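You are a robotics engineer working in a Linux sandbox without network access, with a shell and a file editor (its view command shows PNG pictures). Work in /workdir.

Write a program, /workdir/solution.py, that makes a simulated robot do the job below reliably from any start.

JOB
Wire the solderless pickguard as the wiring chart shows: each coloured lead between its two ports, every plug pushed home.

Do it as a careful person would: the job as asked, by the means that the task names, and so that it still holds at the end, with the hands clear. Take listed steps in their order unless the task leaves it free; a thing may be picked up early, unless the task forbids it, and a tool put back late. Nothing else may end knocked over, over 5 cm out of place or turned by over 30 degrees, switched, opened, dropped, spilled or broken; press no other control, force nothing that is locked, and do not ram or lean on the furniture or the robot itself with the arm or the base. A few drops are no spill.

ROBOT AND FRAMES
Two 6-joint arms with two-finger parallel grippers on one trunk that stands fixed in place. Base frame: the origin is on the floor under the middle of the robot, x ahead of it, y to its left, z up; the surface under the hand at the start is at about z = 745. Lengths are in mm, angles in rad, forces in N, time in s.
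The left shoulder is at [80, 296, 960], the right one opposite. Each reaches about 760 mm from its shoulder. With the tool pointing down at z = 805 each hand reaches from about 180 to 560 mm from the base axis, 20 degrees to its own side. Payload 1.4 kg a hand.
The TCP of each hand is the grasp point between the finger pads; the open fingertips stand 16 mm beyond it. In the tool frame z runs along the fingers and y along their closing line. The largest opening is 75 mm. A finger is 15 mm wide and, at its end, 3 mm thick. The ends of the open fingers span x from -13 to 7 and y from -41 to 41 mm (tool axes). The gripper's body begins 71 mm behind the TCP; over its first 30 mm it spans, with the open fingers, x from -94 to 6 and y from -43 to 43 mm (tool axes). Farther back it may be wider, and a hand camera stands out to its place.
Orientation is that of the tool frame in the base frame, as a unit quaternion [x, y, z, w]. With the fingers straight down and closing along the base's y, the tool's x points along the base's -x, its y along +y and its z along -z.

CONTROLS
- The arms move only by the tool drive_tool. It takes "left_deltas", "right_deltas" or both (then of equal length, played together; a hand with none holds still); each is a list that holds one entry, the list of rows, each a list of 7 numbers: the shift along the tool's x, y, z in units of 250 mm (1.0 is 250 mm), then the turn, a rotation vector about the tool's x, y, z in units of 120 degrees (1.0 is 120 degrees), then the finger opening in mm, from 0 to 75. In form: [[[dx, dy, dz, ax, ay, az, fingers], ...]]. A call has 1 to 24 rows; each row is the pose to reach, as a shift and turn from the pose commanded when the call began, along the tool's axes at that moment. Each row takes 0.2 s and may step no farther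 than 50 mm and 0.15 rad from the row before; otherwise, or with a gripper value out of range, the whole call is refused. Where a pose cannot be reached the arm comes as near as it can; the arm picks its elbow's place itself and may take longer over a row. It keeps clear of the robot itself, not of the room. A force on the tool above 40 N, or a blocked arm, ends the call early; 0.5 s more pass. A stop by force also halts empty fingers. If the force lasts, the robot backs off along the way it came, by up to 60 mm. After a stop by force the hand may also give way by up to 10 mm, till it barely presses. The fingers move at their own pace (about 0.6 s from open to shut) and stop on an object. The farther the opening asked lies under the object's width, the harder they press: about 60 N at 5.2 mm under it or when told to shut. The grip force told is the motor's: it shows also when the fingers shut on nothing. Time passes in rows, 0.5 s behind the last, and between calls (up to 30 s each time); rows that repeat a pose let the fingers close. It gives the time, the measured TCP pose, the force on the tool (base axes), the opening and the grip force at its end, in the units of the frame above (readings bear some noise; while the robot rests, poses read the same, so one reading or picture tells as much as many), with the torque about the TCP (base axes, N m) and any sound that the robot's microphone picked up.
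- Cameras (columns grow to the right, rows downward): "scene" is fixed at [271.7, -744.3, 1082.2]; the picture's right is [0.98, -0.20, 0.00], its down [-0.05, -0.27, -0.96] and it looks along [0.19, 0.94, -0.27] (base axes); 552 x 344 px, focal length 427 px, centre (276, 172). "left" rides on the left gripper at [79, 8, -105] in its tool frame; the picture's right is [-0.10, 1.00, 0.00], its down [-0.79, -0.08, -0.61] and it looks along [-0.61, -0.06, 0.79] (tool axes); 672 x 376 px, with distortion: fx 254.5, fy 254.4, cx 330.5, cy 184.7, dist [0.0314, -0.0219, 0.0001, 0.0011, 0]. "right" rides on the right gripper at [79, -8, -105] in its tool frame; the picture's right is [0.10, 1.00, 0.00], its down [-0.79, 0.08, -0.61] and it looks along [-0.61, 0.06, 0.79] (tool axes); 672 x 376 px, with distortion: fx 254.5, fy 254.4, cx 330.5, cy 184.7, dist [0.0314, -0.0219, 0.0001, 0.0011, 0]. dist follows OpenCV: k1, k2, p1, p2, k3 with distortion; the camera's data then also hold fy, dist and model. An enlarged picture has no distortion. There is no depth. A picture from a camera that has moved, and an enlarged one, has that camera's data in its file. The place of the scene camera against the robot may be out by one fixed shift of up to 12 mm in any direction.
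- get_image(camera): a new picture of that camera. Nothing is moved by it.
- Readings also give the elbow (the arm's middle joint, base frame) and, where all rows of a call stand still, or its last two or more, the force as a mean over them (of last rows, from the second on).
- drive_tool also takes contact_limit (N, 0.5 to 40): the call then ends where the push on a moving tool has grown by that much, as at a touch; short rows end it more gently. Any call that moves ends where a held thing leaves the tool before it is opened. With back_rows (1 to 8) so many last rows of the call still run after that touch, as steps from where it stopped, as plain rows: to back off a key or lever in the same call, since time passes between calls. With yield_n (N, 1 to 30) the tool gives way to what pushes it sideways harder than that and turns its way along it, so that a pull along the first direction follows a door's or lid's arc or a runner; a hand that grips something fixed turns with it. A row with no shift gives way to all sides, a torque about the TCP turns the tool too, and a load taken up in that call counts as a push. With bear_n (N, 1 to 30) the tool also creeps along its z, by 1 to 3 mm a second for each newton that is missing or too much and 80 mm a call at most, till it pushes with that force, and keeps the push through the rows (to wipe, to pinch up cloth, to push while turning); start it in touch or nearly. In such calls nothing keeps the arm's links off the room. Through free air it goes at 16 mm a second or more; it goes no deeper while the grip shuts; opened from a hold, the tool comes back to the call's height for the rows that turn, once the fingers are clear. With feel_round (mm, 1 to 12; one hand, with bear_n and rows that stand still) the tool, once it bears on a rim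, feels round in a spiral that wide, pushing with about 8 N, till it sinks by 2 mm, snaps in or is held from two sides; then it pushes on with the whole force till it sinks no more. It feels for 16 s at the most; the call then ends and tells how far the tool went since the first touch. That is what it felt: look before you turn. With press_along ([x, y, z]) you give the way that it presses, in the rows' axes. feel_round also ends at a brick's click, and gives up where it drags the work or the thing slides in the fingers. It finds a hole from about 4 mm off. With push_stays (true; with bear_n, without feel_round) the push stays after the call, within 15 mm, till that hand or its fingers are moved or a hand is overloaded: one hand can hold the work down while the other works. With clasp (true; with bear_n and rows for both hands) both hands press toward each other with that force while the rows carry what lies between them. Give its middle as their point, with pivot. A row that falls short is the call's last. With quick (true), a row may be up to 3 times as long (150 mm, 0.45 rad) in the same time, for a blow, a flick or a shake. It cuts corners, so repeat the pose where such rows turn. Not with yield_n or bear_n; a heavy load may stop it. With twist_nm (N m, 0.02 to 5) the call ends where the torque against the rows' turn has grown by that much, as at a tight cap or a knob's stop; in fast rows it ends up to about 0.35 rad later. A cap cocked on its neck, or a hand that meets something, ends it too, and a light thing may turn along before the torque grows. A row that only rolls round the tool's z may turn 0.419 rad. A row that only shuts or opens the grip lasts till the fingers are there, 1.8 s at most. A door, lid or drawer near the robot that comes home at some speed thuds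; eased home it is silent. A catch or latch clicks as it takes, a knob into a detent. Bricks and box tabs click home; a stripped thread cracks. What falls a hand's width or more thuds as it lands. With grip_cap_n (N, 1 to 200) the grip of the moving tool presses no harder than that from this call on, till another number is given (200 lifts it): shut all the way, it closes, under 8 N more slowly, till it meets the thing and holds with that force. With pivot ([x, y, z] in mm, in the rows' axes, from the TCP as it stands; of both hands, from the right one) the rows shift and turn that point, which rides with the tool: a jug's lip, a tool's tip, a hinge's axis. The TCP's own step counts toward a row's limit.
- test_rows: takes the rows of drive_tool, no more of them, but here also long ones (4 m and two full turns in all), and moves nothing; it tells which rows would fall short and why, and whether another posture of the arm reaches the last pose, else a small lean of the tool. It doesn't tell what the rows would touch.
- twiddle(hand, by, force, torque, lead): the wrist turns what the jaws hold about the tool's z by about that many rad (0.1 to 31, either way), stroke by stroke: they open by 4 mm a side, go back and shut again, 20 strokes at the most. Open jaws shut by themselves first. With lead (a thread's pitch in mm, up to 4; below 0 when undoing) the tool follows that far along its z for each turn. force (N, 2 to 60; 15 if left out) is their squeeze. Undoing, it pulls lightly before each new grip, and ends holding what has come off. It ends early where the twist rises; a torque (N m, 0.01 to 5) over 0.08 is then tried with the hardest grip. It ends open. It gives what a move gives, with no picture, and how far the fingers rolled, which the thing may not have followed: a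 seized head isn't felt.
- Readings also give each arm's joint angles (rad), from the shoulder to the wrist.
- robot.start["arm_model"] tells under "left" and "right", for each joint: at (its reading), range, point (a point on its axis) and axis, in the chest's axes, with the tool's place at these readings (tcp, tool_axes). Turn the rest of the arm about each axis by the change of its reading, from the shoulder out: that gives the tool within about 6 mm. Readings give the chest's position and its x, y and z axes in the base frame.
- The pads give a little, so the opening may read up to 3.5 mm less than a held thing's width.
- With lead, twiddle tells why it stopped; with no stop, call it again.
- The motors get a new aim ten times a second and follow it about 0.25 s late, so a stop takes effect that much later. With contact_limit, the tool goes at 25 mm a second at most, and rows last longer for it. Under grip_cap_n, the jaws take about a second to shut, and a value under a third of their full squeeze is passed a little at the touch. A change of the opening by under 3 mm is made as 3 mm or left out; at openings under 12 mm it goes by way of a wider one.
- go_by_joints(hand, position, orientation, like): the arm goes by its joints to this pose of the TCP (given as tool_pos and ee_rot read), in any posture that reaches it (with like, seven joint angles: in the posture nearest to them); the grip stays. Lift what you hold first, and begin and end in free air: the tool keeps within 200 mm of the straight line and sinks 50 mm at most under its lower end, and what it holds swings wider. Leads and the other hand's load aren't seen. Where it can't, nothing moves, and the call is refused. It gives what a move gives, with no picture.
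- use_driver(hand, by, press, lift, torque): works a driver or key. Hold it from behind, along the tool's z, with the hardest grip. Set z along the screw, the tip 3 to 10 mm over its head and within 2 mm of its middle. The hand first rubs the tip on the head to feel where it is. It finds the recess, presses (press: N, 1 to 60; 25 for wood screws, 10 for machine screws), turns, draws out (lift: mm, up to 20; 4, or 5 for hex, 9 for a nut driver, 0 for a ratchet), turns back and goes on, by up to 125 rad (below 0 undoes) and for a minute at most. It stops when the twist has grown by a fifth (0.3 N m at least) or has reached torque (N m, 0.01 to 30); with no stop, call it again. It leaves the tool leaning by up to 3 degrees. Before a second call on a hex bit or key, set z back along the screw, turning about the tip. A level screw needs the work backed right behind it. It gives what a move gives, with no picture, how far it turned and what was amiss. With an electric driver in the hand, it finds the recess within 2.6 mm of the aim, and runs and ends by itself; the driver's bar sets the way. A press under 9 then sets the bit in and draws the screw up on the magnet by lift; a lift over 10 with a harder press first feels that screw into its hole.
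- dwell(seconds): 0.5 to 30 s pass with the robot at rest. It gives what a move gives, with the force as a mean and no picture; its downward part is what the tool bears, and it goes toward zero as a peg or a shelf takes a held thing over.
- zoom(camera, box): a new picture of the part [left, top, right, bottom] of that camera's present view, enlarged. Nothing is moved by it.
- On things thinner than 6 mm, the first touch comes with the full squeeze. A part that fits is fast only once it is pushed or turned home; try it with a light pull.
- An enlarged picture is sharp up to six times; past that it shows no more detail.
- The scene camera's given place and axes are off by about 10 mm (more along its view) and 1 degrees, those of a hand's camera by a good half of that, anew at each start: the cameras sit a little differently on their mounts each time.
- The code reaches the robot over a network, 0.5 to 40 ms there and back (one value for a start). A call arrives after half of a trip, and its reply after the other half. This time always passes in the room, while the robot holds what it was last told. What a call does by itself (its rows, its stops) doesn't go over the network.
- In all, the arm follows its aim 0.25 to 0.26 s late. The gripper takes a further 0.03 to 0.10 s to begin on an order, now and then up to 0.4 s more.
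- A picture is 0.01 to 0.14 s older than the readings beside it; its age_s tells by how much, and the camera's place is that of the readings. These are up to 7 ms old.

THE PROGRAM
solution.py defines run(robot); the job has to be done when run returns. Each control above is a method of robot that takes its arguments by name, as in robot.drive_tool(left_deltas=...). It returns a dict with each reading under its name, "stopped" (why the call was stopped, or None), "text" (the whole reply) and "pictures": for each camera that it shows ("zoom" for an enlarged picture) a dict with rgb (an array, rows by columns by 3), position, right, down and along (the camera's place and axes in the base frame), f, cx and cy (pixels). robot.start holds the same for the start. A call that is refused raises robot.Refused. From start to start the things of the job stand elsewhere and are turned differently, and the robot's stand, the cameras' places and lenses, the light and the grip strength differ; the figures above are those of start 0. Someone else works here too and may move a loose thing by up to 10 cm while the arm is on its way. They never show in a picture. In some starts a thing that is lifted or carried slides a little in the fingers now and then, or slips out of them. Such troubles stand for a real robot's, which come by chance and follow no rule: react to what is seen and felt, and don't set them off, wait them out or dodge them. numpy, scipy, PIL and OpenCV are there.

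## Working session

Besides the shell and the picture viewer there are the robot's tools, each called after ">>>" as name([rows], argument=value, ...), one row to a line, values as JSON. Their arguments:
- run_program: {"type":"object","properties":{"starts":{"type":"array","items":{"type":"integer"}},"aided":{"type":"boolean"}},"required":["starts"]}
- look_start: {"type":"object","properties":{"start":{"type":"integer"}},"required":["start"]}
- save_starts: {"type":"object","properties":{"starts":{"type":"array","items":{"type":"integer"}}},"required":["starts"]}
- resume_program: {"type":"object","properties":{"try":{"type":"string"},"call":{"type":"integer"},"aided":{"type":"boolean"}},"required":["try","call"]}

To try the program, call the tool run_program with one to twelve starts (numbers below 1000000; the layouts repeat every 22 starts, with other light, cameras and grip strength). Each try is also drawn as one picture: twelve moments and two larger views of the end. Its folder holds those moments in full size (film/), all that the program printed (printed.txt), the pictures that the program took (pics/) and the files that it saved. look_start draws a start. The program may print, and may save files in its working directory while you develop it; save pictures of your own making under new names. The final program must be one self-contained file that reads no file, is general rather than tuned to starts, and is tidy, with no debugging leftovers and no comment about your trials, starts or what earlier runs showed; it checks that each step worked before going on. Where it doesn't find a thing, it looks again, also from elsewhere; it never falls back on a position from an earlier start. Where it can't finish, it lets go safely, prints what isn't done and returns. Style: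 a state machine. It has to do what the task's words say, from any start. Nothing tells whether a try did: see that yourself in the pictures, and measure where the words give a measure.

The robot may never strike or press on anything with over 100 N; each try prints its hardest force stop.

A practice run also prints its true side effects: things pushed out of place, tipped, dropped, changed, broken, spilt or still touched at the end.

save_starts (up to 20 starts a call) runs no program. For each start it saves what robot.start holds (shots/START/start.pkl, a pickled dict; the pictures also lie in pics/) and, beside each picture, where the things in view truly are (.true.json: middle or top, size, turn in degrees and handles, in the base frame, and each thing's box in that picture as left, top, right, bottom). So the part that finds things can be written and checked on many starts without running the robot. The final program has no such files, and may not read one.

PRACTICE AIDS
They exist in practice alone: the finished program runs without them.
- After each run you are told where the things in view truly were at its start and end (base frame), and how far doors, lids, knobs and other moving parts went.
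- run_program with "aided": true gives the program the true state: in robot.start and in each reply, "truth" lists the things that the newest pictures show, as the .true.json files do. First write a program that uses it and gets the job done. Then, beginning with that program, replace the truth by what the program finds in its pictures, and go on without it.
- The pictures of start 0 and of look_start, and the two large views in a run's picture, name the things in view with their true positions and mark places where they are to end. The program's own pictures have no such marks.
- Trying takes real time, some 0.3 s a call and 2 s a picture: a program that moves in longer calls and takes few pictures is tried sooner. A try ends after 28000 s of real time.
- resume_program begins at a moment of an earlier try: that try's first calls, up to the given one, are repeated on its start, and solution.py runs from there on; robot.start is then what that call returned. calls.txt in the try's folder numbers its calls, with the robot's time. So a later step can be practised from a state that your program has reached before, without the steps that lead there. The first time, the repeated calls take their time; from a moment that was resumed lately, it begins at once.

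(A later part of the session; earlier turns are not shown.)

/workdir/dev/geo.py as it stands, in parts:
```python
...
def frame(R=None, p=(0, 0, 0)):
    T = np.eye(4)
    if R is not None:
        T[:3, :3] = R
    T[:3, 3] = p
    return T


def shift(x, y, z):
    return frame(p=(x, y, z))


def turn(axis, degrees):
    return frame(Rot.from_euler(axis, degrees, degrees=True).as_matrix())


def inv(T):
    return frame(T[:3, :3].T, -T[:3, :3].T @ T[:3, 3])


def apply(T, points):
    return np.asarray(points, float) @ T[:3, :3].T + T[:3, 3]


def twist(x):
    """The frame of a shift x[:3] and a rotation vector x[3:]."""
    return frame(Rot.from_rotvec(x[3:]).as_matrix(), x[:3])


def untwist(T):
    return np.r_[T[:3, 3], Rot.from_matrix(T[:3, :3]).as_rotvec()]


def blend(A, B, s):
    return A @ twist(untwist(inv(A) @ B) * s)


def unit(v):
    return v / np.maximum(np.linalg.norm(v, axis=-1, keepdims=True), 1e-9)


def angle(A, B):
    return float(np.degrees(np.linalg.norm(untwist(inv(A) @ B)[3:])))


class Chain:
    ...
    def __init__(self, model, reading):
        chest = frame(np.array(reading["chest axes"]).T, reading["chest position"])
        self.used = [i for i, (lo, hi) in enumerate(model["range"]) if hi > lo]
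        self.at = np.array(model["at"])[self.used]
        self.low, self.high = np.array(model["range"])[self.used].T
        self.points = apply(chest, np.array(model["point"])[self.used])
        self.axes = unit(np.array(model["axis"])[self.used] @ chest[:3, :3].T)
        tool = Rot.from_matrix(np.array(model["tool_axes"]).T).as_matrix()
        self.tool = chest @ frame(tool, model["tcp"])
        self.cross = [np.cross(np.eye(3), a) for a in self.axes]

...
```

```bash
cd /workdir; cat > dev/model.py <<'EOF'
from geo import *

# ---------------------------------------------------------------------------
# The parts, in mm. The board's frame has its origin on the bench top, midway
# between the two racks, with x along the racked leads and z up.
# ---------------------------------------------------------------------------

PORTS = {
    "SELECTOR N": (-37, 99), "SELECTOR M": (-37, 71), "SELECTOR B": (-37, 43), "SELECTOR OUT": (-37, 15),
    "NECK": (20, 90), "MIDDLE": (20, 32), "BRIDGE": (20, -26),
    "VOLUME IN": (-20, -24), "VOLUME OUT": (-20, -52), "VOLUME TONE": (-53, -38),
    "TREBLE IN": (-57, -81), "TREBLE OUT": (-57, -109), "BASS": (-101, -123),
    "JACK SIG": (22, -106), "JACK 9V": (22, -134), "BATTERY": (64, -120),
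}
CIRCUIT_BOARDS = [(-68, -26, 2, 112), (-79, -11, -65, -11), (-86, -46, -121, -69), (-120, -90, -140, -106),
                  (-9, 33, -147, -93)]
RACK_ROWS = (205, 243, 281, 319, -205, -243, -281, -319)
PORT_TOP, DECK, RACK_TOP, BASE_TOP = 57.1, 46.65, 13.5, 10.0

DARK, LIGHT = (0.33, 0.33, 0.33), (-0.33, -0.33, -0.33)
GREEN, WHITE, WOOD = (1.0, -0.4, 0.0), (-0.7, 0.3, -0.3), (-0.6, 0.0, 1.2)
UP = np.array([0.0, 0.0, 1.0])


class Edges:
    """Points along edges. One shows where the eye is before its face `front` and behind its face `back`.

    `out` points away from the part, `round` is the edge's radius, and `colour` weighs the change of
    red, green and blue on the way out.
    """

    FIELDS = ("point", "along", "out", "front", "back", "round", "colour")

    def __init__(self, *arrays):
        for name, array in zip(self.FIELDS, arrays):
            setattr(self, name, np.asarray(array, float))

    def __len__(self):
        return len(self.point)

    def __getitem__(self, which):
        return Edges(*(getattr(self, name)[which] for name in self.FIELDS))

    @classmethod
    def join(cls, parts):
        return cls(*(np.concatenate([getattr(part, name) for part in parts]) for name in cls.FIELDS))

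    @classmethod
    def line(cls, a, b, out, colour, step, front=None, back=None, radius=0.0):
        a, b = np.array(a, float), np.array(b, float)
        n = max(1, round(np.linalg.norm(b - a) / step))
        points = a + (np.arange(n)[:, None] + 0.5) / n * (b - a)
        same = (unit(b - a), out, np.zeros(3) if front is None else front, np.zeros(3) if back is None else back)
        return cls(points, *(np.tile(v, (n, 1)) for v in same), np.full(n, radius), np.tile(colour, (n, 1)))

    @classmethod
    def rim(cls, x0, x1, y0, y1, z, colour, step, margin, side=0):
        """A level rectangle: all of it (side 0), or where its walls are hidden (1) or seen (-1)."""
        parts = []
        for a, b, out in (((x0, y0 + margin), (x0, y1 - margin), (-1, 0, 0)), ((x1, y0 + margin), (x1, y1 - margin), (1, 0, 0)),
                          ((x0 + margin, y0), (x1 - margin, y0), (0, -1, 0)), ((x0 + margin, y1), (x1 - margin, y1), (0, 1, 0))):
            parts.append(cls.line((*a, z), (*b, z), out, colour, step, UP, side * np.array(out)))
        return cls.join(parts)

    @classmethod
    def box(cls, bounds, colour, step, radius=0.0, margin=0.7):
        """The outline of a box, from whichever side it is seen."""
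        ends = np.reshape(bounds, (3, 2)) + [radius, -radius]
        parts = []
        for k in range(3):
            i, j = (k + 1) % 3, (k + 2) % 3
            for si, sj in ((0, 0), (0, 1), (1, 0), (1, 1)):
                a, b = np.zeros(3), np.zeros(3)
                a[[i, j, k]] = ends[i, si], ends[j, sj], ends[k, 0] + margin
                b[[i, j, k]] = ends[i, si], ends[j, sj], ends[k, 1] - margin
                m, n = np.eye(3)[i] * (2 * si - 1), np.eye(3)[j] * (2 * sj - 1)
                if b[k] > a[k]:
                    parts += [cls.line(a, b, m + n, colour, step, f, g, radius) for f, g in ((m, n), (n, m))]
        return cls.join(parts)

    def moved(self, T):
        R = T[:3, :3].T
        return Edges(apply(T, self.point), self.along @ R, self.out @ R, self.front @ R, self.back @ R,
                     self.round, self.colour)

    def seen_from(self, eye):
        view = eye - self.point
        return self[((self.front * view).sum(1) >= 0) & ((self.back * view).sum(1) <= 0)]


def behind(points, eye, boxes, gap=1.5):
    """Which points have one of the boxes (rows of x0, x1, y0, y1, z0, z1) between them and the eye."""
    ray = eye - points + 1e-6
    start = (points + unit(ray) * gap)[:, None]
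    t0, t1 = (boxes[:, 0::2] - start) / ray[:, None], (boxes[:, 1::2] - start) / ray[:, None]
    return (np.maximum(t0, t1).min(2) > np.maximum(np.minimum(t0, t1).max(2), 0)).any(1)


def board_model(q=dict(px=7.35, py=8.35, pr=0.6, pz=0.0, hx=2.7, hy=4.03, br=1.0, bz=0.0)):
    """The edges of the fixed parts, and the boxes that may hide them."""
    edges, boxes = [], []
    for x, y in PORTS.values():
        boxes.append((x - q['px'], x + q['px'], y - q['py'], y + q['py'], DECK - q['pr'], PORT_TOP+q['pz']))
        edges.append(Edges.box(boxes[-1], WHITE, 2.2, q['pr']))
        edges.append(Edges.rim(x - q['hx'], x + q['hx'], y - q['hy'], y + q['hy'], PORT_TOP + 0.2, DARK, 0.9, 0.7))
    for outline in CIRCUIT_BOARDS:
        boxes.append((*outline, DECK - 1.6, DECK))
        edges.append(Edges.box(boxes[-1], GREEN, 3.5, margin=1.5))
    for name in ("NECK", "MIDDLE", "BRIDGE"):
        y = PORTS[name][1]
        boxes.append((5, 79, y - 9, y + 9, DECK - 12, DECK))
        for s, x in ((-1, 10.8), (1, 73.2)):
            edges.append(Edges.line((11, y + 10 * s, DECK), (73, y + 10 * s, DECK), (0, s, 0), DARK, 4, UP, (0, s, 0)))
            for a in np.linspace(-1.3, 1.3, 8):
                out = np.array([s * np.cos(a), np.sin(a), 0])
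                mid, half = (x, y, DECK) + 10 * out, np.cross(UP, out)
                edges.append(Edges.line(mid - half, mid + half, out, DARK, 4, UP, out))
    boxes.append((52, 117, -137, -103, BASE_TOP, DECK+q['bz']))
    edges.append(Edges.box(boxes[-1], DARK, 4, q['br']))
    for outline, top in (((-130, 122, -160, 160), BASE_TOP), ((-100, 100, 188, 336), RACK_TOP),
                         ((-100, 100, -336, -188), RACK_TOP)):
        boxes.append((*outline, 0, top))
        edges += [Edges.rim(*outline, top, WOOD, 4, 3, 1), Edges.rim(*outline, top, LIGHT, 4, 3, -1)]
    boxes += [(-75, 92, -68, 118, 31, 34), (-5, 29, -137, -103, BASE_TOP, DECK - 2)]
    return Edges.join(edges), np.array(boxes, float)


def finger_edges(opening, q=dict(a=3.0, b=8.0, c=-25.0, d=15.5, e=0.0, f=0.0)):
    """The outline of the fingertips as the hand's camera sees it, in the tool's frame."""
    parts = []
    for s in (-1, 1):
        y = s * opening / 2
        parts += [Edges.line((5, y, 16+q['e']), (-4, y, 16+q['e']), (0, -s, 0), DARK, 0.8),
                  Edges.line((-7, y+s*q['f'], 14), (q['c'], y+s*q['f'], -5), (0, -s, 0), DARK, 2),
                  Edges.line((6, y + s * q['a'], 13), (6, y + s * q['b'], -8), (0, s, 0), DARK, 1.2),
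                  Edges.line((6.5, y + s * 0.7, q['d']), (6.5, y + s * 2.3, q['d']), (1, 0, 1), DARK, 0.25)]
    return Edges.join(parts)


def hand_hulls(opening):
    """Corner points of the two fingers and of the gripper's body, in the tool's frame."""
    finger = np.array([(7, 0, 16), (7, 3.5, 16), (-6, 0, 16), (-6, 3.5, 16), (7, 0, -55), (7, 21, -55),
                       (-75, 0, -55), (-75, 21, -55)]) + (0, opening / 2, 0)
    body = [(x, y, z) for x in (-94, 7) for y in (-60, 60) for z in (-52, -100)]
    return [finger, finger * (1, -1, 1), np.array(body, float)]
EOF
cat > dev/vision.py <<'EOF'
from model import *

# ---------------------------------------------------------------------------
# Pictures, and fitting known edges to them
# ---------------------------------------------------------------------------


class Shot:
    """One picture, free of distortion. `read` is the camera's frame by the robot's readings."""

    def __init__(self, picture):
        self.rgb = np.ascontiguousarray(picture["rgb"])
        self.f = float(picture["f"])
        self.centre = np.array([picture["cx"], picture["cy"]]) - 0.5
        if picture.get("dist") is not None:
            K = np.array([[self.f, 0, self.centre[0]], [0, self.f, self.centre[1]], [0, 0, 1]])
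            self.rgb = cv2.undistort(self.rgb, K, np.array(picture["dist"], float))
        axes = np.array([picture["right"], picture["down"], picture["along"]]).T
        self.read = frame(Rot.from_matrix(axes).as_matrix(), picture["position"])
        self.height, self.width = self.rgb.shape[:2]
        self.smooth = cv2.GaussianBlur(self.rgb.astype(np.float32), (0, 0), 0.7)
        self.covered = np.zeros((self.height, self.width), np.uint8)

    def project(self, points):
        """Pixels of points given in the camera's frame."""
        return points[..., :2] / np.maximum(points[..., 2:], 1.0) * self.f + self.centre

    def rays(self, pixels):
        flat = (np.asarray(pixels, float) - self.centre) / self.f
        return np.concatenate([flat, np.ones_like(flat[..., :1])], -1)

    def inside(self, pixels, border=3):
        return ((pixels >= border) & (pixels < (self.width - 1 - border, self.height - 1 - border))).all(-1)

    def silhouette(self, hulls, grow=0.0):
        """The mask of convex bodies, each given by its corners in the camera's frame."""
        mask = np.zeros_like(self.covered)
        for hull in hulls:
            corners = cv2.convexHull(np.round(self.project(hull) * 8).clip(-2e5, 2e5).astype(np.int32))
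            cv2.fillConvexPoly(mask, corners, 1, shift=3)
            if grow >= 1:
                cv2.polylines(mask, [corners], True, 1, int(2 * grow), shift=3)
        return mask

    def sample(self, image, pixels):
        pixels = np.asarray(pixels, np.float32)
        return cv2.remap(image, pixels[..., 0], pixels[..., 1], cv2.INTER_LINEAR, borderMode=cv2.BORDER_REPLICATE)


class Trace:
    """Edges as they should lie in a picture whose camera has the given frame among them."""

    def __init__(self, shot, edges, camera):
        edges = edges.moved(inv(camera))
        pixels = shot.project(edges.point)
        keep = (edges.point[:, 2] > 20) & shot.inside(pixels)
        at = np.round(pixels[keep]).astype(int)
        keep[keep] = shot.covered[at[:, 1], at[:, 0]] == 0
        self.shot, self.edges, pixels = shot, edges[keep], pixels[keep]
        point = self.edges.point
        along = unit(shot.project(point + 0.1 * self.edges.along) - pixels)
        normal = along[:, ::-1] * (1, -1)
        outward = ((shot.project(point + 0.1 * self.edges.out) - pixels) * normal).sum(1, keepdims=True)
        self.normal = normal * np.where(outward < 0, -1, 1)
        scale = shot.f / point[:, 2:]
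        self.pixels = pixels + self.normal * self.edges.round[:, None] * scale
        pull = np.c_[self.normal, -(self.normal * point[:, :2]).sum(1) / point[:, 2]] * scale
        self.slope = np.c_[-pull, np.cross(pull, point)]

    def __len__(self):
        return len(self.pixels)

    def search(self, reach):
        """How far out the picture's edge lies at each point, in pixels, and how clear it is (0 to 1)."""
        steps = np.arange(-reach - 1, reach + 1.01, 0.5)
        across = self.pixels[:, None] + self.normal[:, None] * steps[:, None]
        side = self.normal[:, None, ::-1] * (1, -1)
        profile = sum(self.shot.sample(self.shot.smooth, across + k * side) for k in (-1, 0, 1)) / 3
        change = profile[:, 2:] - profile[:, :-2]
        colour = self.edges.colour[:, None]
        score = np.where(colour.any(2), (change * colour).sum(2), np.linalg.norm(change, axis=2) / 1.7)
        steps, rows = steps[1:-1], np.arange(len(self))
        best = (score * np.exp(-0.5 * (steps / reach) ** 2))[:, 1:-1].argmax(1) + 1
        for _ in range(2):
            best = np.clip(best + (score[rows, best + 1] > score[rows, best]) * 1
                           - (score[rows, best - 1] > score[rows, best]), 1, len(steps) - 2)
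        a, b, c = (score[rows, best + k] for k in (-1, 0, 1))
        peak = (b >= a) & (b >= c)
        offset = steps[best] + peak * 0.25 * (a - c) / np.minimum(a - 2 * b + c, -1e-6)
        return offset, peak * np.clip((b - 2.5) / 10, 0, 1)

    def best_shift(self, reach):
        """The shift in the picture, up to `reach` pixels, that lays the edges best on the picture's."""
        step = max(1.0, reach / 14)
        image = cv2.GaussianBlur(self.shot.smooth, (0, 0), 0.7 * step)
        gx, gy = (cv2.Sobel(image, -1, *d) * (0.5 + 0.5 * step) for d in ((1, 0), (0, 1)))
        some = slice(None, None, len(self) // 500 + 1)
        shifts = np.mgrid[-reach:reach + 0.1:step, -reach:reach + 0.1:step].reshape(2, -1).T
        at = self.pixels[some] + shifts[:, None]
        normal, colour = self.normal[some], self.edges.colour[some]
        change = self.shot.sample(gx, at) * normal[:, :1] + self.shot.sample(gy, at) * normal[:, 1:]
        score = np.where(colour.any(1), (change * colour).sum(2), np.linalg.norm(change, axis=2) / 1.7)
        return shifts[np.tanh(score / 60).sum(1).argmax()]


def doubt(pivot, mm, degrees):
    """The information of a camera frame that is known to `mm` at the frame `pivot` and to `degrees` about it."""
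    back = inv(pivot)
    R, p = back[:3, :3], back[:3, 3]
    A = np.block([[R, np.cross(np.eye(3), p) @ R], [np.zeros((3, 3)), R]])
    sigma = np.r_[np.broadcast_to(mm, 3), np.radians(np.broadcast_to(degrees, 3))]
    return A.T @ (A / sigma[:, None] ** 2)


class Fit:
    """The camera frame that lays edges(eye) on the pictures, near a prior frame with the given information."""

    def __init__(self, shots, edges, prior, information, reaches, start=None):
        self.camera = prior if start is None else start
        self.good, self.count, self.information = 0.0, 0, information
        for reach in reaches:
            visible = edges(self.camera[:3, 3])
            traces = [t for t in (Trace(shot, visible, self.camera) for shot in shots) if len(t)]
            if not traces:
                break
            offset, clear = np.hstack([trace.search(reach) for trace in traces])
            slope = np.vstack([trace.slope for trace in traces])
            pull = information @ untwist(inv(self.camera) @ prior)
            step = np.zeros(6)
            for width in (1.0, 0.7, 0.5, 0.4, 0.33, 0.33):
                miss = offset - slope @ step
                weight = clear / (1 + (miss / (width * reach)) ** 2) ** 2
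                self.information = (slope.T * weight) @ slope + information
                step = np.linalg.solve(self.information, (slope.T * weight) @ offset + pull)
            self.camera = self.camera @ twist(step)
            self.good, self.count = float(((clear > 0.1) & (np.abs(miss) < 0.9)).sum()), len(miss)
            self.traces, self.miss, self.clear = traces, miss, clear

    @property
    def share(self):
        return self.good / max(self.count, 1)

    def spread(self, point):
        """How unsure the place of a point (given in the camera's frame) is, in mm."""
        A = np.c_[np.eye(3), -np.cross(np.eye(3), point)]
        return float(np.sqrt(np.trace(A @ np.linalg.solve(self.information, A.T))))


def slid(camera, shot, pixels, depth):
    """The camera frame, moved so that things at that depth shift by so many pixels."""
    return camera @ shift(*(-np.asarray(pixels) * depth / shot.f), 0)
EOF
cat > dev/dbg.py <<'EOF'
from vision import *
import json,pickle,glob
np.set_printoptions(precision=2,suppress=True,linewidth=220)
def load(k):
    k=k[:-4] if k.endswith('.png') else k
    j=json.load(open(k+'.json')); j['rgb']=cv2.imread(k+'.png')[:,:,::-1]; return Shot(j)
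def overlay(fit,name,sc=2):
    ims=[];o=0
    for t in fit.traces:
        im=cv2.resize(t.shot.rgb[:,:,::-1],None,fx=sc,fy=sc,interpolation=cv2.INTER_CUBIC)
        g=((fit.clear>.1)&(np.abs(fit.miss)<.9))[o:o+len(t)];o+=len(t)
        for p,k in zip(t.pixels,g): cv2.circle(im,tuple((p*sc+(sc-1)/2).round().astype(int)),1,(0,255,0) if k else (0,0,255),-1)
        ims.append(im)
    cv2.imwrite(name,np.vstack(ims))
def nominal(h):
    s=1 if h=='left' else -1
    r=unit(np.array([-.097*s,.995,0]));a=unit(np.array([-.609,-.0594*s,.791]));r=unit(r-a*(r@a))
    return frame(np.array([r,np.cross(a,r),a]).T,[79.3,7.8*s,-104.8])
EOF
cat > dev/fing.py <<'EOF'
import sys;sys.path.insert(0,'dev')
from dbg import *
q=dict(a=3.0, b=8.0, c=-25.0, d=15.5, e=0.0, f=0.0)
sets=[('right',[('runs/006_start0/pics/157_zoom',74.9),('runs/006_start0/pics/159_zoom',40),('runs/006_start0/pics/161_zoom',20)]),
('left',[('runs/005_start0/pics/%03d_zoom'%k,74.9) for k in (3,4,23,24)]),('left',[('runs/005_start8/pics/%03d_zoom'%k,74.9) for k in (3,4,23,24)])]
for k,(h,ps) in enumerate(sets):
    sh=[load(p) for p,_ in ps];g=ps[0][1];E=finger_edges(g,q);m=nominal(h);best=None
    for dz in (-12,-6,0,6,12):
        c=m@shift(0,0,dz);t=Trace(sh[0],E,c);c=slid(c,sh[0],t.best_shift(sh[0].f*.08),140-dz)
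        f=Fit([s for s,p in zip(sh,ps) if p[1]==g],lambda e:E,m,doubt(np.eye(4),10,.02),(6,4,3,2,2),c)
        if best is None or f.good>best.good:best=f
    print(h,untwist(inv(m)@best.camera)[:3],best.camera[:3,3],best.share);overlay(best,f'tmp/d{k}.png')
    if k==0:
        for j in(1,2): overlay(Fit([sh[j]],lambda e:finger_edges(ps[j][1],q),best.camera,doubt(np.eye(4),.001,.001),(3,)),f'tmp/d0{j}.png')
EOF
rm tmp/d*.png; python3 dev/fing.py; python3 - <<'EOF'
import cv2,numpy as np
a=[cv2.imread(f'tmp/{n}.png') for n in('d0','d01','d02')]+[cv2.imread('tmp/d1.png')[-756:],cv2.imread('tmp/d2.png')[-756:]]
cv2.imwrite('tmp/a.png',np.vstack([i[400:] for i in a]))
EOF
```

```text
right [-0.98 -3.5   5.45] [ 78.64  -8.72 -98.35] 0.5121951219512195
left [ 1.14  4.7  -2.11] [  76.77    8.7  -109.34] 0.7203389830508474
left [-1.57  4.51  4.16] [  73.37    5.64 -104.27] 0.7585227272727273
```

View /workdir/tmp/a.png

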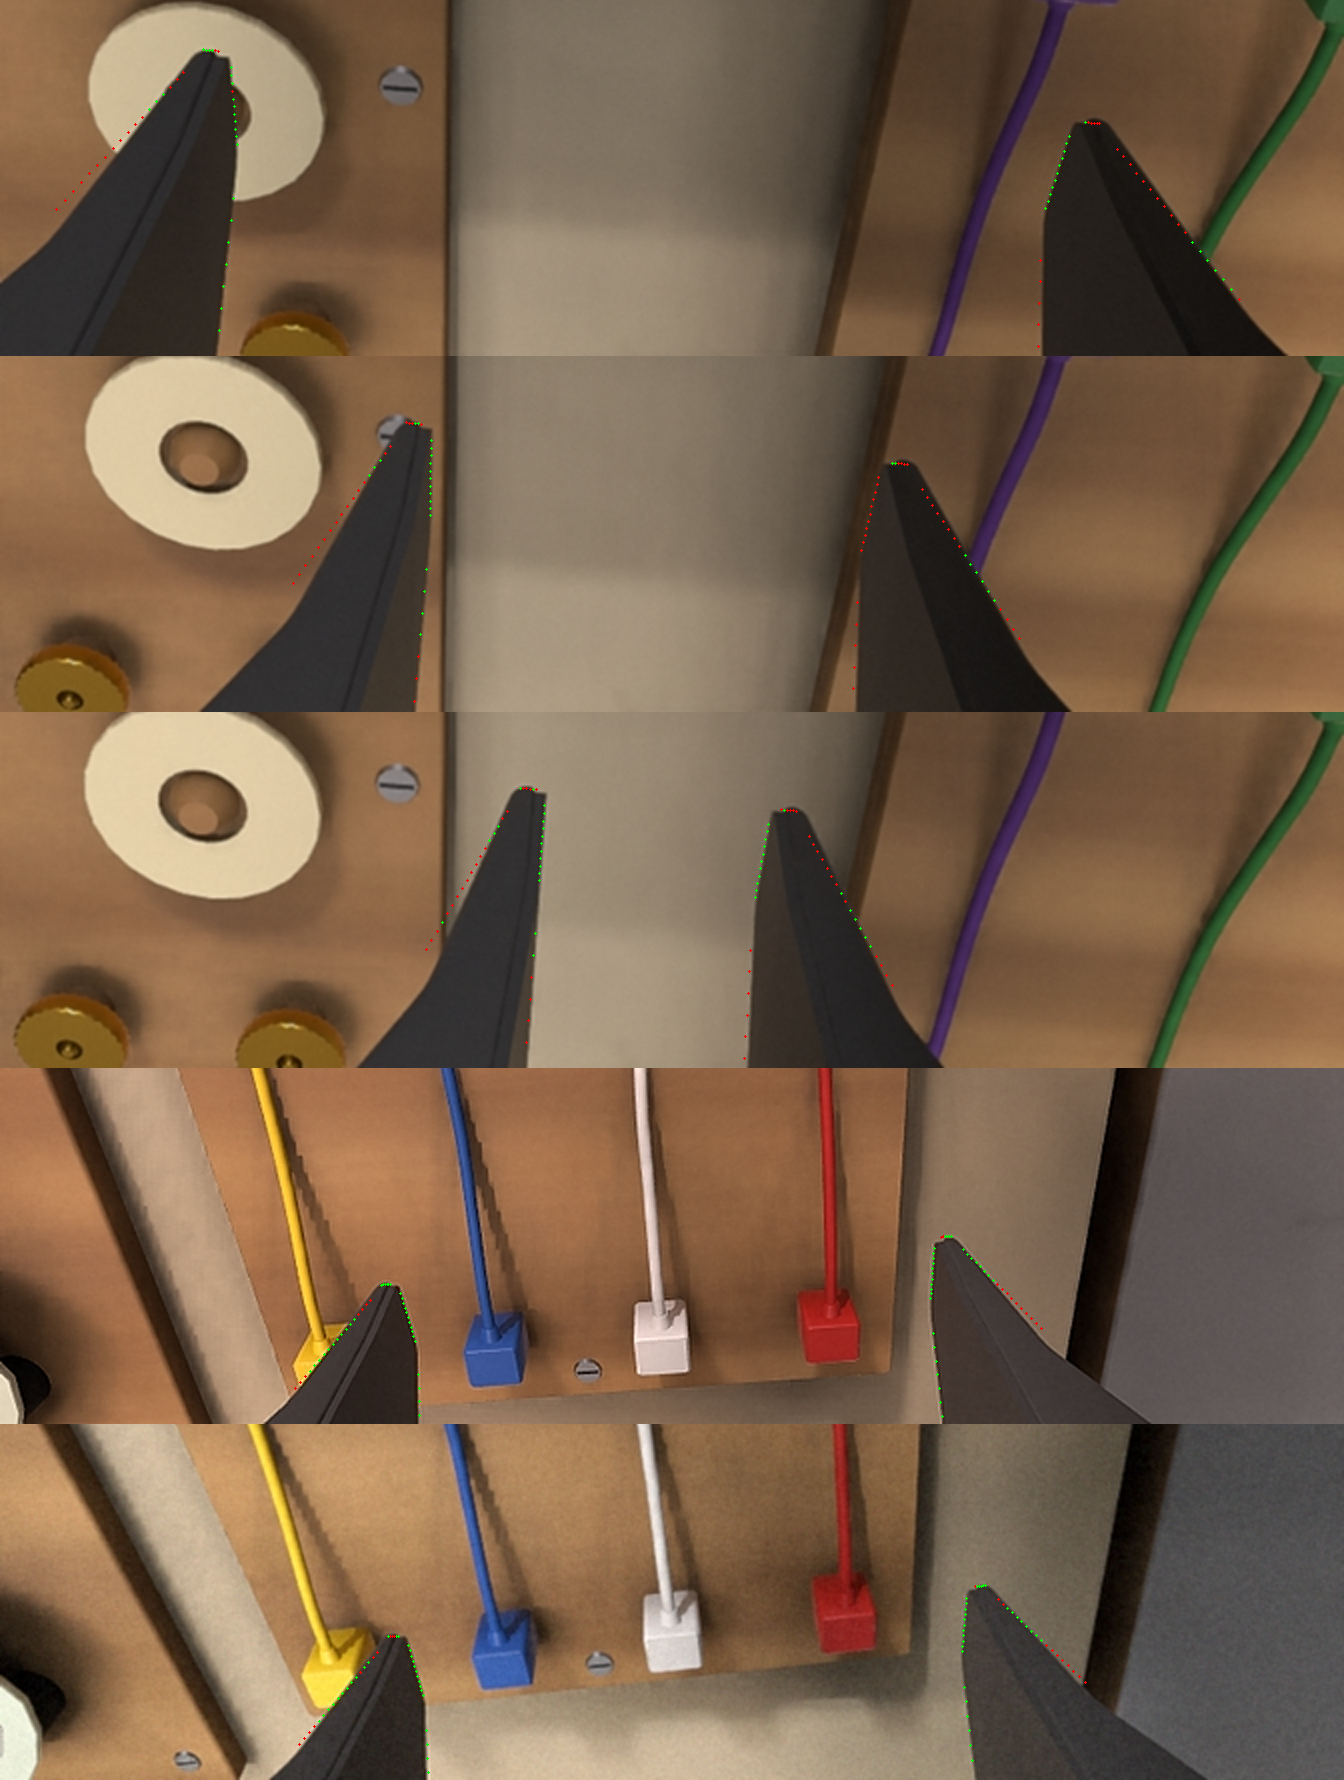

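```bash
cd /workdir; cat > dev/fing.py <<'EOF'
import sys;sys.path.insert(0,'dev')
from dbg import *
from scipy.optimize import minimize
q=dict(a=3.2, b=7.4, c=-25.0, d=15.5, e=0.0, f=0.0)
sets=[('right',[('runs/006_start0/pics/157_zoom',74.9)]),
('left',[('runs/005_start0/pics/%03d_zoom'%k,74.9) for k in (4,24)]),('left',[('runs/005_start8/pics/%03d_zoom'%k,74.9) for k in (4,24)])]
S=[]
for k,(h,ps) in enumerate(sets):
    sh=[load(p) for p,_ in ps];g=ps[0][1];E=finger_edges(g,q);m=nominal(h);best=None
    for dz in (-12,-6,0,6,12):
        c=m@shift(0,0,dz);t=Trace(sh[0],E,c);c=slid(c,sh[0],t.best_shift(sh[0].f*.08),140-dz)
        f=Fit(sh,lambda e:E,m,doubt(np.eye(4),10,.7),(6,4,3,2,2),c)
        if best is None or f.good>best.good:best=f
    S.append((sh,m,best.camera))
def cost(x,show=False):
    qq=dict(q,a=x[0],b=x[1],d=x[2],f=x[3]);E=finger_edges(74.9,qq);c=0
    for k,(sh,m,c0) in enumerate(S):
        f=Fit(sh,lambda e:E,m,doubt(np.eye(4),10,.7),(3,2,2),c0);c+=np.mean(np.minimum(np.abs(f.miss),1.5))
        if show: x=untwist(inv(m)@f.camera);print(x[:3],np.degrees(x[3:]),f.camera[:3,3],f.share)
    return c
r=minimize(cost,[3.2,7.4,15.5,0],method='Nelder-Mead',options=dict(initial_simplex=np.array([3.2,7.4,15.5,0])+np.vstack([np.zeros(4),np.eye(4)*.4]),maxfev=150));print(r.x,r.fun);cost(r.x,True)
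EOF
python3 dev/fing.py
```

```text
[ 3.47  7.11 15.5   0.11] 0.6768738213095514
[-2.03 -4.03  5.61] [-0.28  0.35  0.37] [ 78.86  -9.8  -97.9 ] 0.9512195121951219
[ 1.2   5.63 -2.09] [ 0.38  0.01 -0.32] [  76.02    8.69 -109.9 ] 0.84375
[-1.71  5.19  4.16] [ 0.23  0.08 -0.19] [  72.85    5.45 -104.69] 0.925
```

```bash
cd /workdir; sed -i 's/q=dict(a=3.0, b=8.0, c=-25.0, d=15.5, e=0.0, f=0.0)/q=dict(a=3.45, b=7.1, c=-25.0, d=15.5, e=0.0, f=0.1)/' dev/model.py; cat > dev/xp.py <<'EOF'
"""experiment helpers (development only)"""
from dbg import *
EDG,BOX=board_model()
def board_edges(eye):
    e=EDG.seen_from(eye); return e[~behind(e.point+unit(e.out)*(e.round[:,None]+.2),eye,BOX)]
def O(p,yaw=0,pitch=0): return shift(*p)@turn('z',yaw)@turn('y',180-pitch)
class H:
    def __init__(s,robot,name,origin,log):
        s.robot,s.name,s.log=robot,name,log; s.take(robot.start); s.aim=s.read.copy(); s.g=75; s.A=shift(*(-np.array(origin,float))); s.B=np.eye(4); s.nom=nominal(name); s.mount=s.nom; s.n=0; s.camread=None
    def take(s,r):
        s.r=r; s.read=frame(Rot.from_quat(r[s.name+'_ee_rot']).as_matrix(),r[s.name+'_tool_pos']); s.width=r[s.name+'_gripper_width']
    @property
    def pose(s): return s.A@s.read@s.B
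    def rows(s,Ts,g=None,say=False,**kw):
        if g is not None: s.g=g
        rs=[[*(x[:3]/250),*(x[3:]/(2*np.pi/3)),s.g] for x in (untwist(inv(s.aim)@T) for T in Ts)]
        r=s.robot.drive_tool(**{s.name+'_deltas':[[[float(v) for v in x] for x in rs]]},**kw); s.take(r); s.aim=Ts[-1]
        ex=[l for l in r['text'].split('\n') if not l.startswith(('left_','right_','chest','t:','left joints','right joints'))]
        if r['stopped'] or 'bear_n' in kw or any('reach' in l for l in ex): s.aim=s.read.copy()
        if ex or r['stopped'] or say: print('   ',s.name,r['t'],ex,r['stopped'],'pose',s.pose[:3,3],'F',r[s.name+'_wrist_force'],'w',s.width,r[s.name+'_gripper_force'])
        return r
    def line(s,T,step=30):
        x=untwist(inv(s.aim)@T); n=min(24,int(max(np.linalg.norm(x[:3])/step,np.linalg.norm(x[3:])/0.12))+1)
        return [blend(s.aim,T,k/n) for k in range(1,n+1)]
    def go(s,W,g=None,step=30,**kw): return s.rows(s.line(inv(s.A)@W@inv(s.B),step),g,**kw)
    def by(s,d,g=None,step=5,**kw): return s.rows(s.line(shift(*d)@s.aim,step),g,**kw)
    def nudge(s,W,tol=.4,n=6):
        for k in range(n):
            goal=inv(s.A)@W@inv(s.B); e=goal[:3,3]-s.read[:3,3]
            if np.linalg.norm(e)<tol and angle(goal,s.read)<.7: break
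            s.rows([frame(goal[:3,:3],s.aim[:3,3]+e*(1 if k==0 else .7))])
        return k,np.linalg.norm(e)
    def shot(s,point=None,zoom=1):
        if zoom==1: box=[0,0,672,376]
        else:
            p=apply(inv(s.mount),point); u,v=p[:2]/p[2]*254.5+(330.5,184.7); w,h=336/zoom,189/zoom
            u=np.clip(u,w,672-w);v=np.clip(v,h,376-h); box=[int(u-w),int(v-h),int(u+w),int(v+h)]
        pic=s.robot.zoom(camera=s.name,box=box)['pictures']['zoom']; sh=Shot(pic); sh.pic=pic; return sh
    def calib(s):
        sh=s.shot((0,0,8),2.2);E=finger_edges(s.width);best=None
        for dz in (-18,-12,-6,0,6,12,18):
            c=s.nom@shift(0,0,dz);t=Trace(sh,E,c);c=slid(c,sh,t.best_shift(sh.f*.1),140-dz)
            f=Fit([sh],lambda e:E,s.nom,doubt(np.eye(4),10,.7),(6,4,3,2,2),c)
            if best is None or f.good>best.good:best=f
        s.mount=best.camera; print('mount',s.mount[:3,3],best.share)
    def fix(s,reach=10,zoom=0,mm=3,deg=1.5,tag=''):
        shots=[s.shot()]+([s.shot((0,0,22),zoom)] if zoom else [])
        for sh in shots: sh.covered=sh.silhouette([apply(inv(s.mount),h) for h in hand_hulls(s.width)],sh.f*.008)
        s.read=frame((shots[0].read@inv(s.nom))[:3,:3],s.read[:3,3])
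        prior=s.pose@s.mount; c=slid(prior,shots[0],Trace(shots[0],board_edges(prior[:3,3]),prior).best_shift(reach),170)
        inf=doubt(inv(s.mount),mm,deg)
        f=Fit(shots[:1],board_edges,prior,inf,(6,5,4,3,2,2),c)
        if zoom: f=Fit(shots,board_edges,prior,inf,(4,3,2,2),f.camera)
        T=f.camera@inv(s.mount); d=T[:3,3]-s.pose[:3,3]; a=angle(T,s.pose); s.B=inv(s.A@s.read)@T
        print('fix',tag,T[:3,3],'jump',d,round(a,2),'share %.2f'%f.share,f.count,'spread %.2f'%f.spread(inv(s.mount)[:3,3]))
        s.log.append(dict(tag=tag,hand=s.name,pics=[x.pic for x in shots],camera=f.camera,mount=s.mount,width=s.width,r=s.r)); s.shots=shots
        return f
def scene(robot,base,zoom=4):
    c=robot.start['pictures'].get('scene') or scene.c
    d=np.array(base)-c['position'];u=c['cx']+c['f']*d@c['right']/(d@c['along']);v=c['cy']+c['f']*d@c['down']/(d@c['along']);w,h=276/zoom,172/zoom
    u=np.clip(u,w,552-w);v=np.clip(v,h,344-h)
    return robot.zoom(camera='scene',box=[int(u-w),int(v-h),int(u+w),int(v+h)])
def truth(r,name):
    print('   truth',[(t['centre'],t.get('yaw'),t.get('tilt')) for t in r.get('truth',[]) if t['name']==name+' plug'])
EOF
cat > solution.py <<'EOF'
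import sys,pickle; sys.path.insert(0,'/workdir/dev')
from xp import *
def run(robot):
  log=[]; org=np.array([420,45,739])
  try:
    L=H(robot,'left',org,log);R=H(robot,'right',org,log)
    R.go(O([-170,-400,200]))
    L.go(O([-80,230,120])); L.calib(); L.fix(25,mm=10,deg=4)
    def pick(x,y,top):
        L.go(O([x,y,top+40]),26); L.fix(); L.go(O([x+.5,y,top+20]));L.fix()
        G=O([x+.5,y,top+4.5]); L.go(G,step=6); print(L.nudge(G)); L.fix(zoom=6,tag='open'); print(L.nudge(G))
        L.rows([L.aim]*4,0,say=True); L.fix(zoom=6,tag='shut'); grip=inv(L.pose)@shift(x,y,top); print('plug top in tool',grip[:3,3])
        scene(robot,org+(x,y,top),6)
        L.by((0,0,6),say=True,step=2);L.by((0,0,8),say=True);L.fix(zoom=6,tag='lifted');truth(scene(robot,org+(x,y,top),6),'yellow')
        return grip
    def put(x,y,grip):
        at=lambda h: shift(x,y,PORT_TOP+24+h)@inv(grip)
        L.go(at(8),step=12); L.fix(); truth(scene(robot,org+(-20,150,40),3),'yellow')
        L.go(at(3));L.fix(zoom=6,tag='above'); print(L.nudge(at(2)));L.fix(zoom=6,tag='above');print(L.nudge(at(1.5)))
        for k in range(9):
            L.by((0,0,-2),say=True); print('   top',(L.pose@grip)[:3,3]-(x,y,PORT_TOP))
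            if k in (2,5,8): L.fix(zoom=6,tag='in'); print('   top',(L.pose@grip)[:3,3]-(x,y,PORT_TOP));truth(scene(robot,org+(x,y,60),6),'yellow')
    g=pick(80,205,31)
    L.go(O([20,170,95]),step=12); L.fix()
    put(-37,99,g)
  finally: pickle.dump(log,open('log.pkl','wb'))
EOF
```

```text
(no output)
```

>>> run_program(starts=[0], aided=true)

```text
start 0: the program ran to its end; ended at 43 s after 72 calls; force stops 0; side effects: lm yellow lead b is still touched; picture: runs/007_start0/film.png
truly, at the start (base frame, mm): white lead middle [420.0, 326.0, 759.0]; white plug middle [340.0, 326.0, 758.0], turned 0.0 degrees; white plug middle [500.0, 326.0, 758.0], turned 180.0 degrees; yellow lead middle [420.0, 250.0, 759.0]; yellow plug middle [340.0, 250.0, 758.0], turned 0.0 degrees; yellow plug middle [500.0, 250.0, 758.0], turned 180.0 degrees; red lead middle [420.0, 364.0, 759.0]; red plug middle [340.0, 364.0, 758.0], turned 0.0 degrees; red plug middle [500.0, 364.0, 758.0], turned 180.0 degrees; blue lead middle [420.0, 288.0, 759.0]; blue plug middle [340.0, 288.0, 758.0], turned 0.0 degrees; blue plug middle [500.0, 288.0, 758.0], turned 180.0 degrees; green lead middle [420.0, -236.0, 759.0]; green plug middle [340.0, -236.0, 758.0], turned 0.0 degrees; green plug middle [500.0, -236.0, 758.0], turned 180.0 degrees; orange lead middle [420.0, -160.0, 759.0]
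truly, at the end (base frame, mm): white lead middle [420.0, 326.0, 759.0]; white plug middle [340.0, 326.0, 758.0], turned 0.0 degrees; white plug middle [500.0, 326.0, 758.0], turned 180.0 degrees; yellow lead middle [366.0, 190.0, 780.0]; yellow plug middle [340.0, 250.0, 758.0], turned -21.0 degrees; yellow plug middle [383.0, 144.0, 806.0], turned 180.0 degrees; red lead middle [420.0, 364.0, 759.0]; red plug middle [340.0, 364.0, 758.0], turned 0.0 degrees; blue lead middle [420.0, 288.0, 759.0]; blue plug middle [340.0, 288.0, 758.0], turned 0.0 degrees; blue plug middle [500.0, 288.0, 758.0], turned 180.0 degrees; green lead middle [420.0, -236.0, 759.0]; green plug middle [340.0, -236.0, 758.0], turned 0.0 degrees; green plug middle [500.0, -236.0, 758.0], turned 180.0 degrees; orange lead middle [420.0, -160.0, 759.0]; orange plug middle [340.0, -160.0, 758.0], turned 0.0 degrees
[ 81.77 204.43  37.88] jump [ 0.25 -0.62  0.67] 0.06 share 0.79 223 spread 0.16
plug top in tool [1.8  0.55 6.87]
    left 20.2 [] None pose [ 80.96 203.93  42.38] F [-1.0, -0.6, -1.6] w 10.6 60.0
    left 21.1 [] None pose [ 79.97 203.63  49.58] F [2.6, -0.2, -0.6] w 10.6 60.1
fix lifted [ 80.02 204.59  48.83] jump [ 0.05  0.96 -0.75] 0.12 share 0.85 257 spread 0.19
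   truth [([340.0, 250.0, 758.0], 0.0, 0), ([499.0, 249.0, 771.0], -180.0, 0)]
fix  [ 18.49 172.06  93.29] jump [0.58 1.57 0.26] 0.44 share 0.82 823 spread 0.18
fix  [-35.22 102.46  93.81] jump [ 1.57  3.   -0.46] 0.84 share 0.86 1217 spread 0.14
   truth [([340.0, 250.0, 758.0], -21.0, 0), ([384.0, 148.0, 816.0], 180.0, 1)]
fix above [-35.08 100.56  91.94] jump [0.43 0.91 0.67] 0.17 share 0.84 1310 spread 0.09
(5, np.float64(0.743885662288196))
fix above [-34.25  97.69  89.62] jump [ 0.22 -0.46 -0.42] 0.1 share 0.82 1319 spread 0.09
(5, np.float64(1.0388700393336117))
    left 36.2 [] None pose [-36.67  98.7   88.31] F [-0.2, 0.7, -0.5] w 10.6 60.2
   top [-1.43  0.3  24.34]
    left 37.0 [] None pose [-36.07  98.4   87.02] F [-0.7, 0.5, 0.2] w 10.6 60.4
   top [-0.82  0.   23.04]
    left 37.7 [] None pose [-35.87  97.8   85.82] F [-1.7, 0.0, 0.7] w 10.6 59.9
   top [-0.62 -0.6  21.84]
fix in [-35.93  98.22  86.38] jump [-0.08  0.43  0.55] 0.04 share 0.83 1287 spread 0.09
   top [-0.67 -0.17 22.4 ]
   truth [([340.0, 250.0, 758.0], -21.0, 0), ([383.0, 143.0, 809.0], 180.0, 1)]
    left 38.7 [] None pose [-35.93  98.12  85.47] F [-0.3, 0.3, 2.3] w 10.6 60.0
   top [-0.69 -0.27 21.49]
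    left 39.4 [] None pose [-35.65  98.72  84.36] F [2.9, -0.7, 8.1] w 10.6 59.7
   top [-0.39  0.31 20.38]
    left 40.1 [] None pose [-36.23  98.42  83.76] F [3.5, 0.3, 12.2] w 10.6 59.8
   top [-0.97  0.01 19.78]
fix in [-36.02  98.25  84.35] jump [ 0.21 -0.16  0.58] 0.1 share 0.82 1274 spread 0.09
   top [-0.74 -0.14 20.36]
   truth [([340.0, 250.0, 758.0], -21.0, 0), ([383.0, 143.0, 807.0], 180.0, 1)]
    left 41.1 [] None pose [-36.23  98.36  83.84] F [3.0, 0.5, 16.0] w 10.6 60.0
   top [-0.95 -0.05 19.85]
    left 41.8 [] None pose [-36.43  98.26  83.15] F [0.8, 2.2, 16.9] w 10.6 60.1
   top [-1.17 -0.14 19.16]
    left 42.5 [] None pose [-36.54  98.46  82.75] F [2.4, 2.1, 20.0] w 10.6 60.0
   top [-1.28  0.06 18.76]
fix in [-36.08  98.61  84.02] jump [0.44 0.15 1.27] 0.14 share 0.81 1275 spread 0.09
   top [-0.8   0.21 20.03]
   truth [([340.0, 250.0, 758.0], -21.0, 0), ([383.0, 144.0, 806.0], 180.0, 1)]
```

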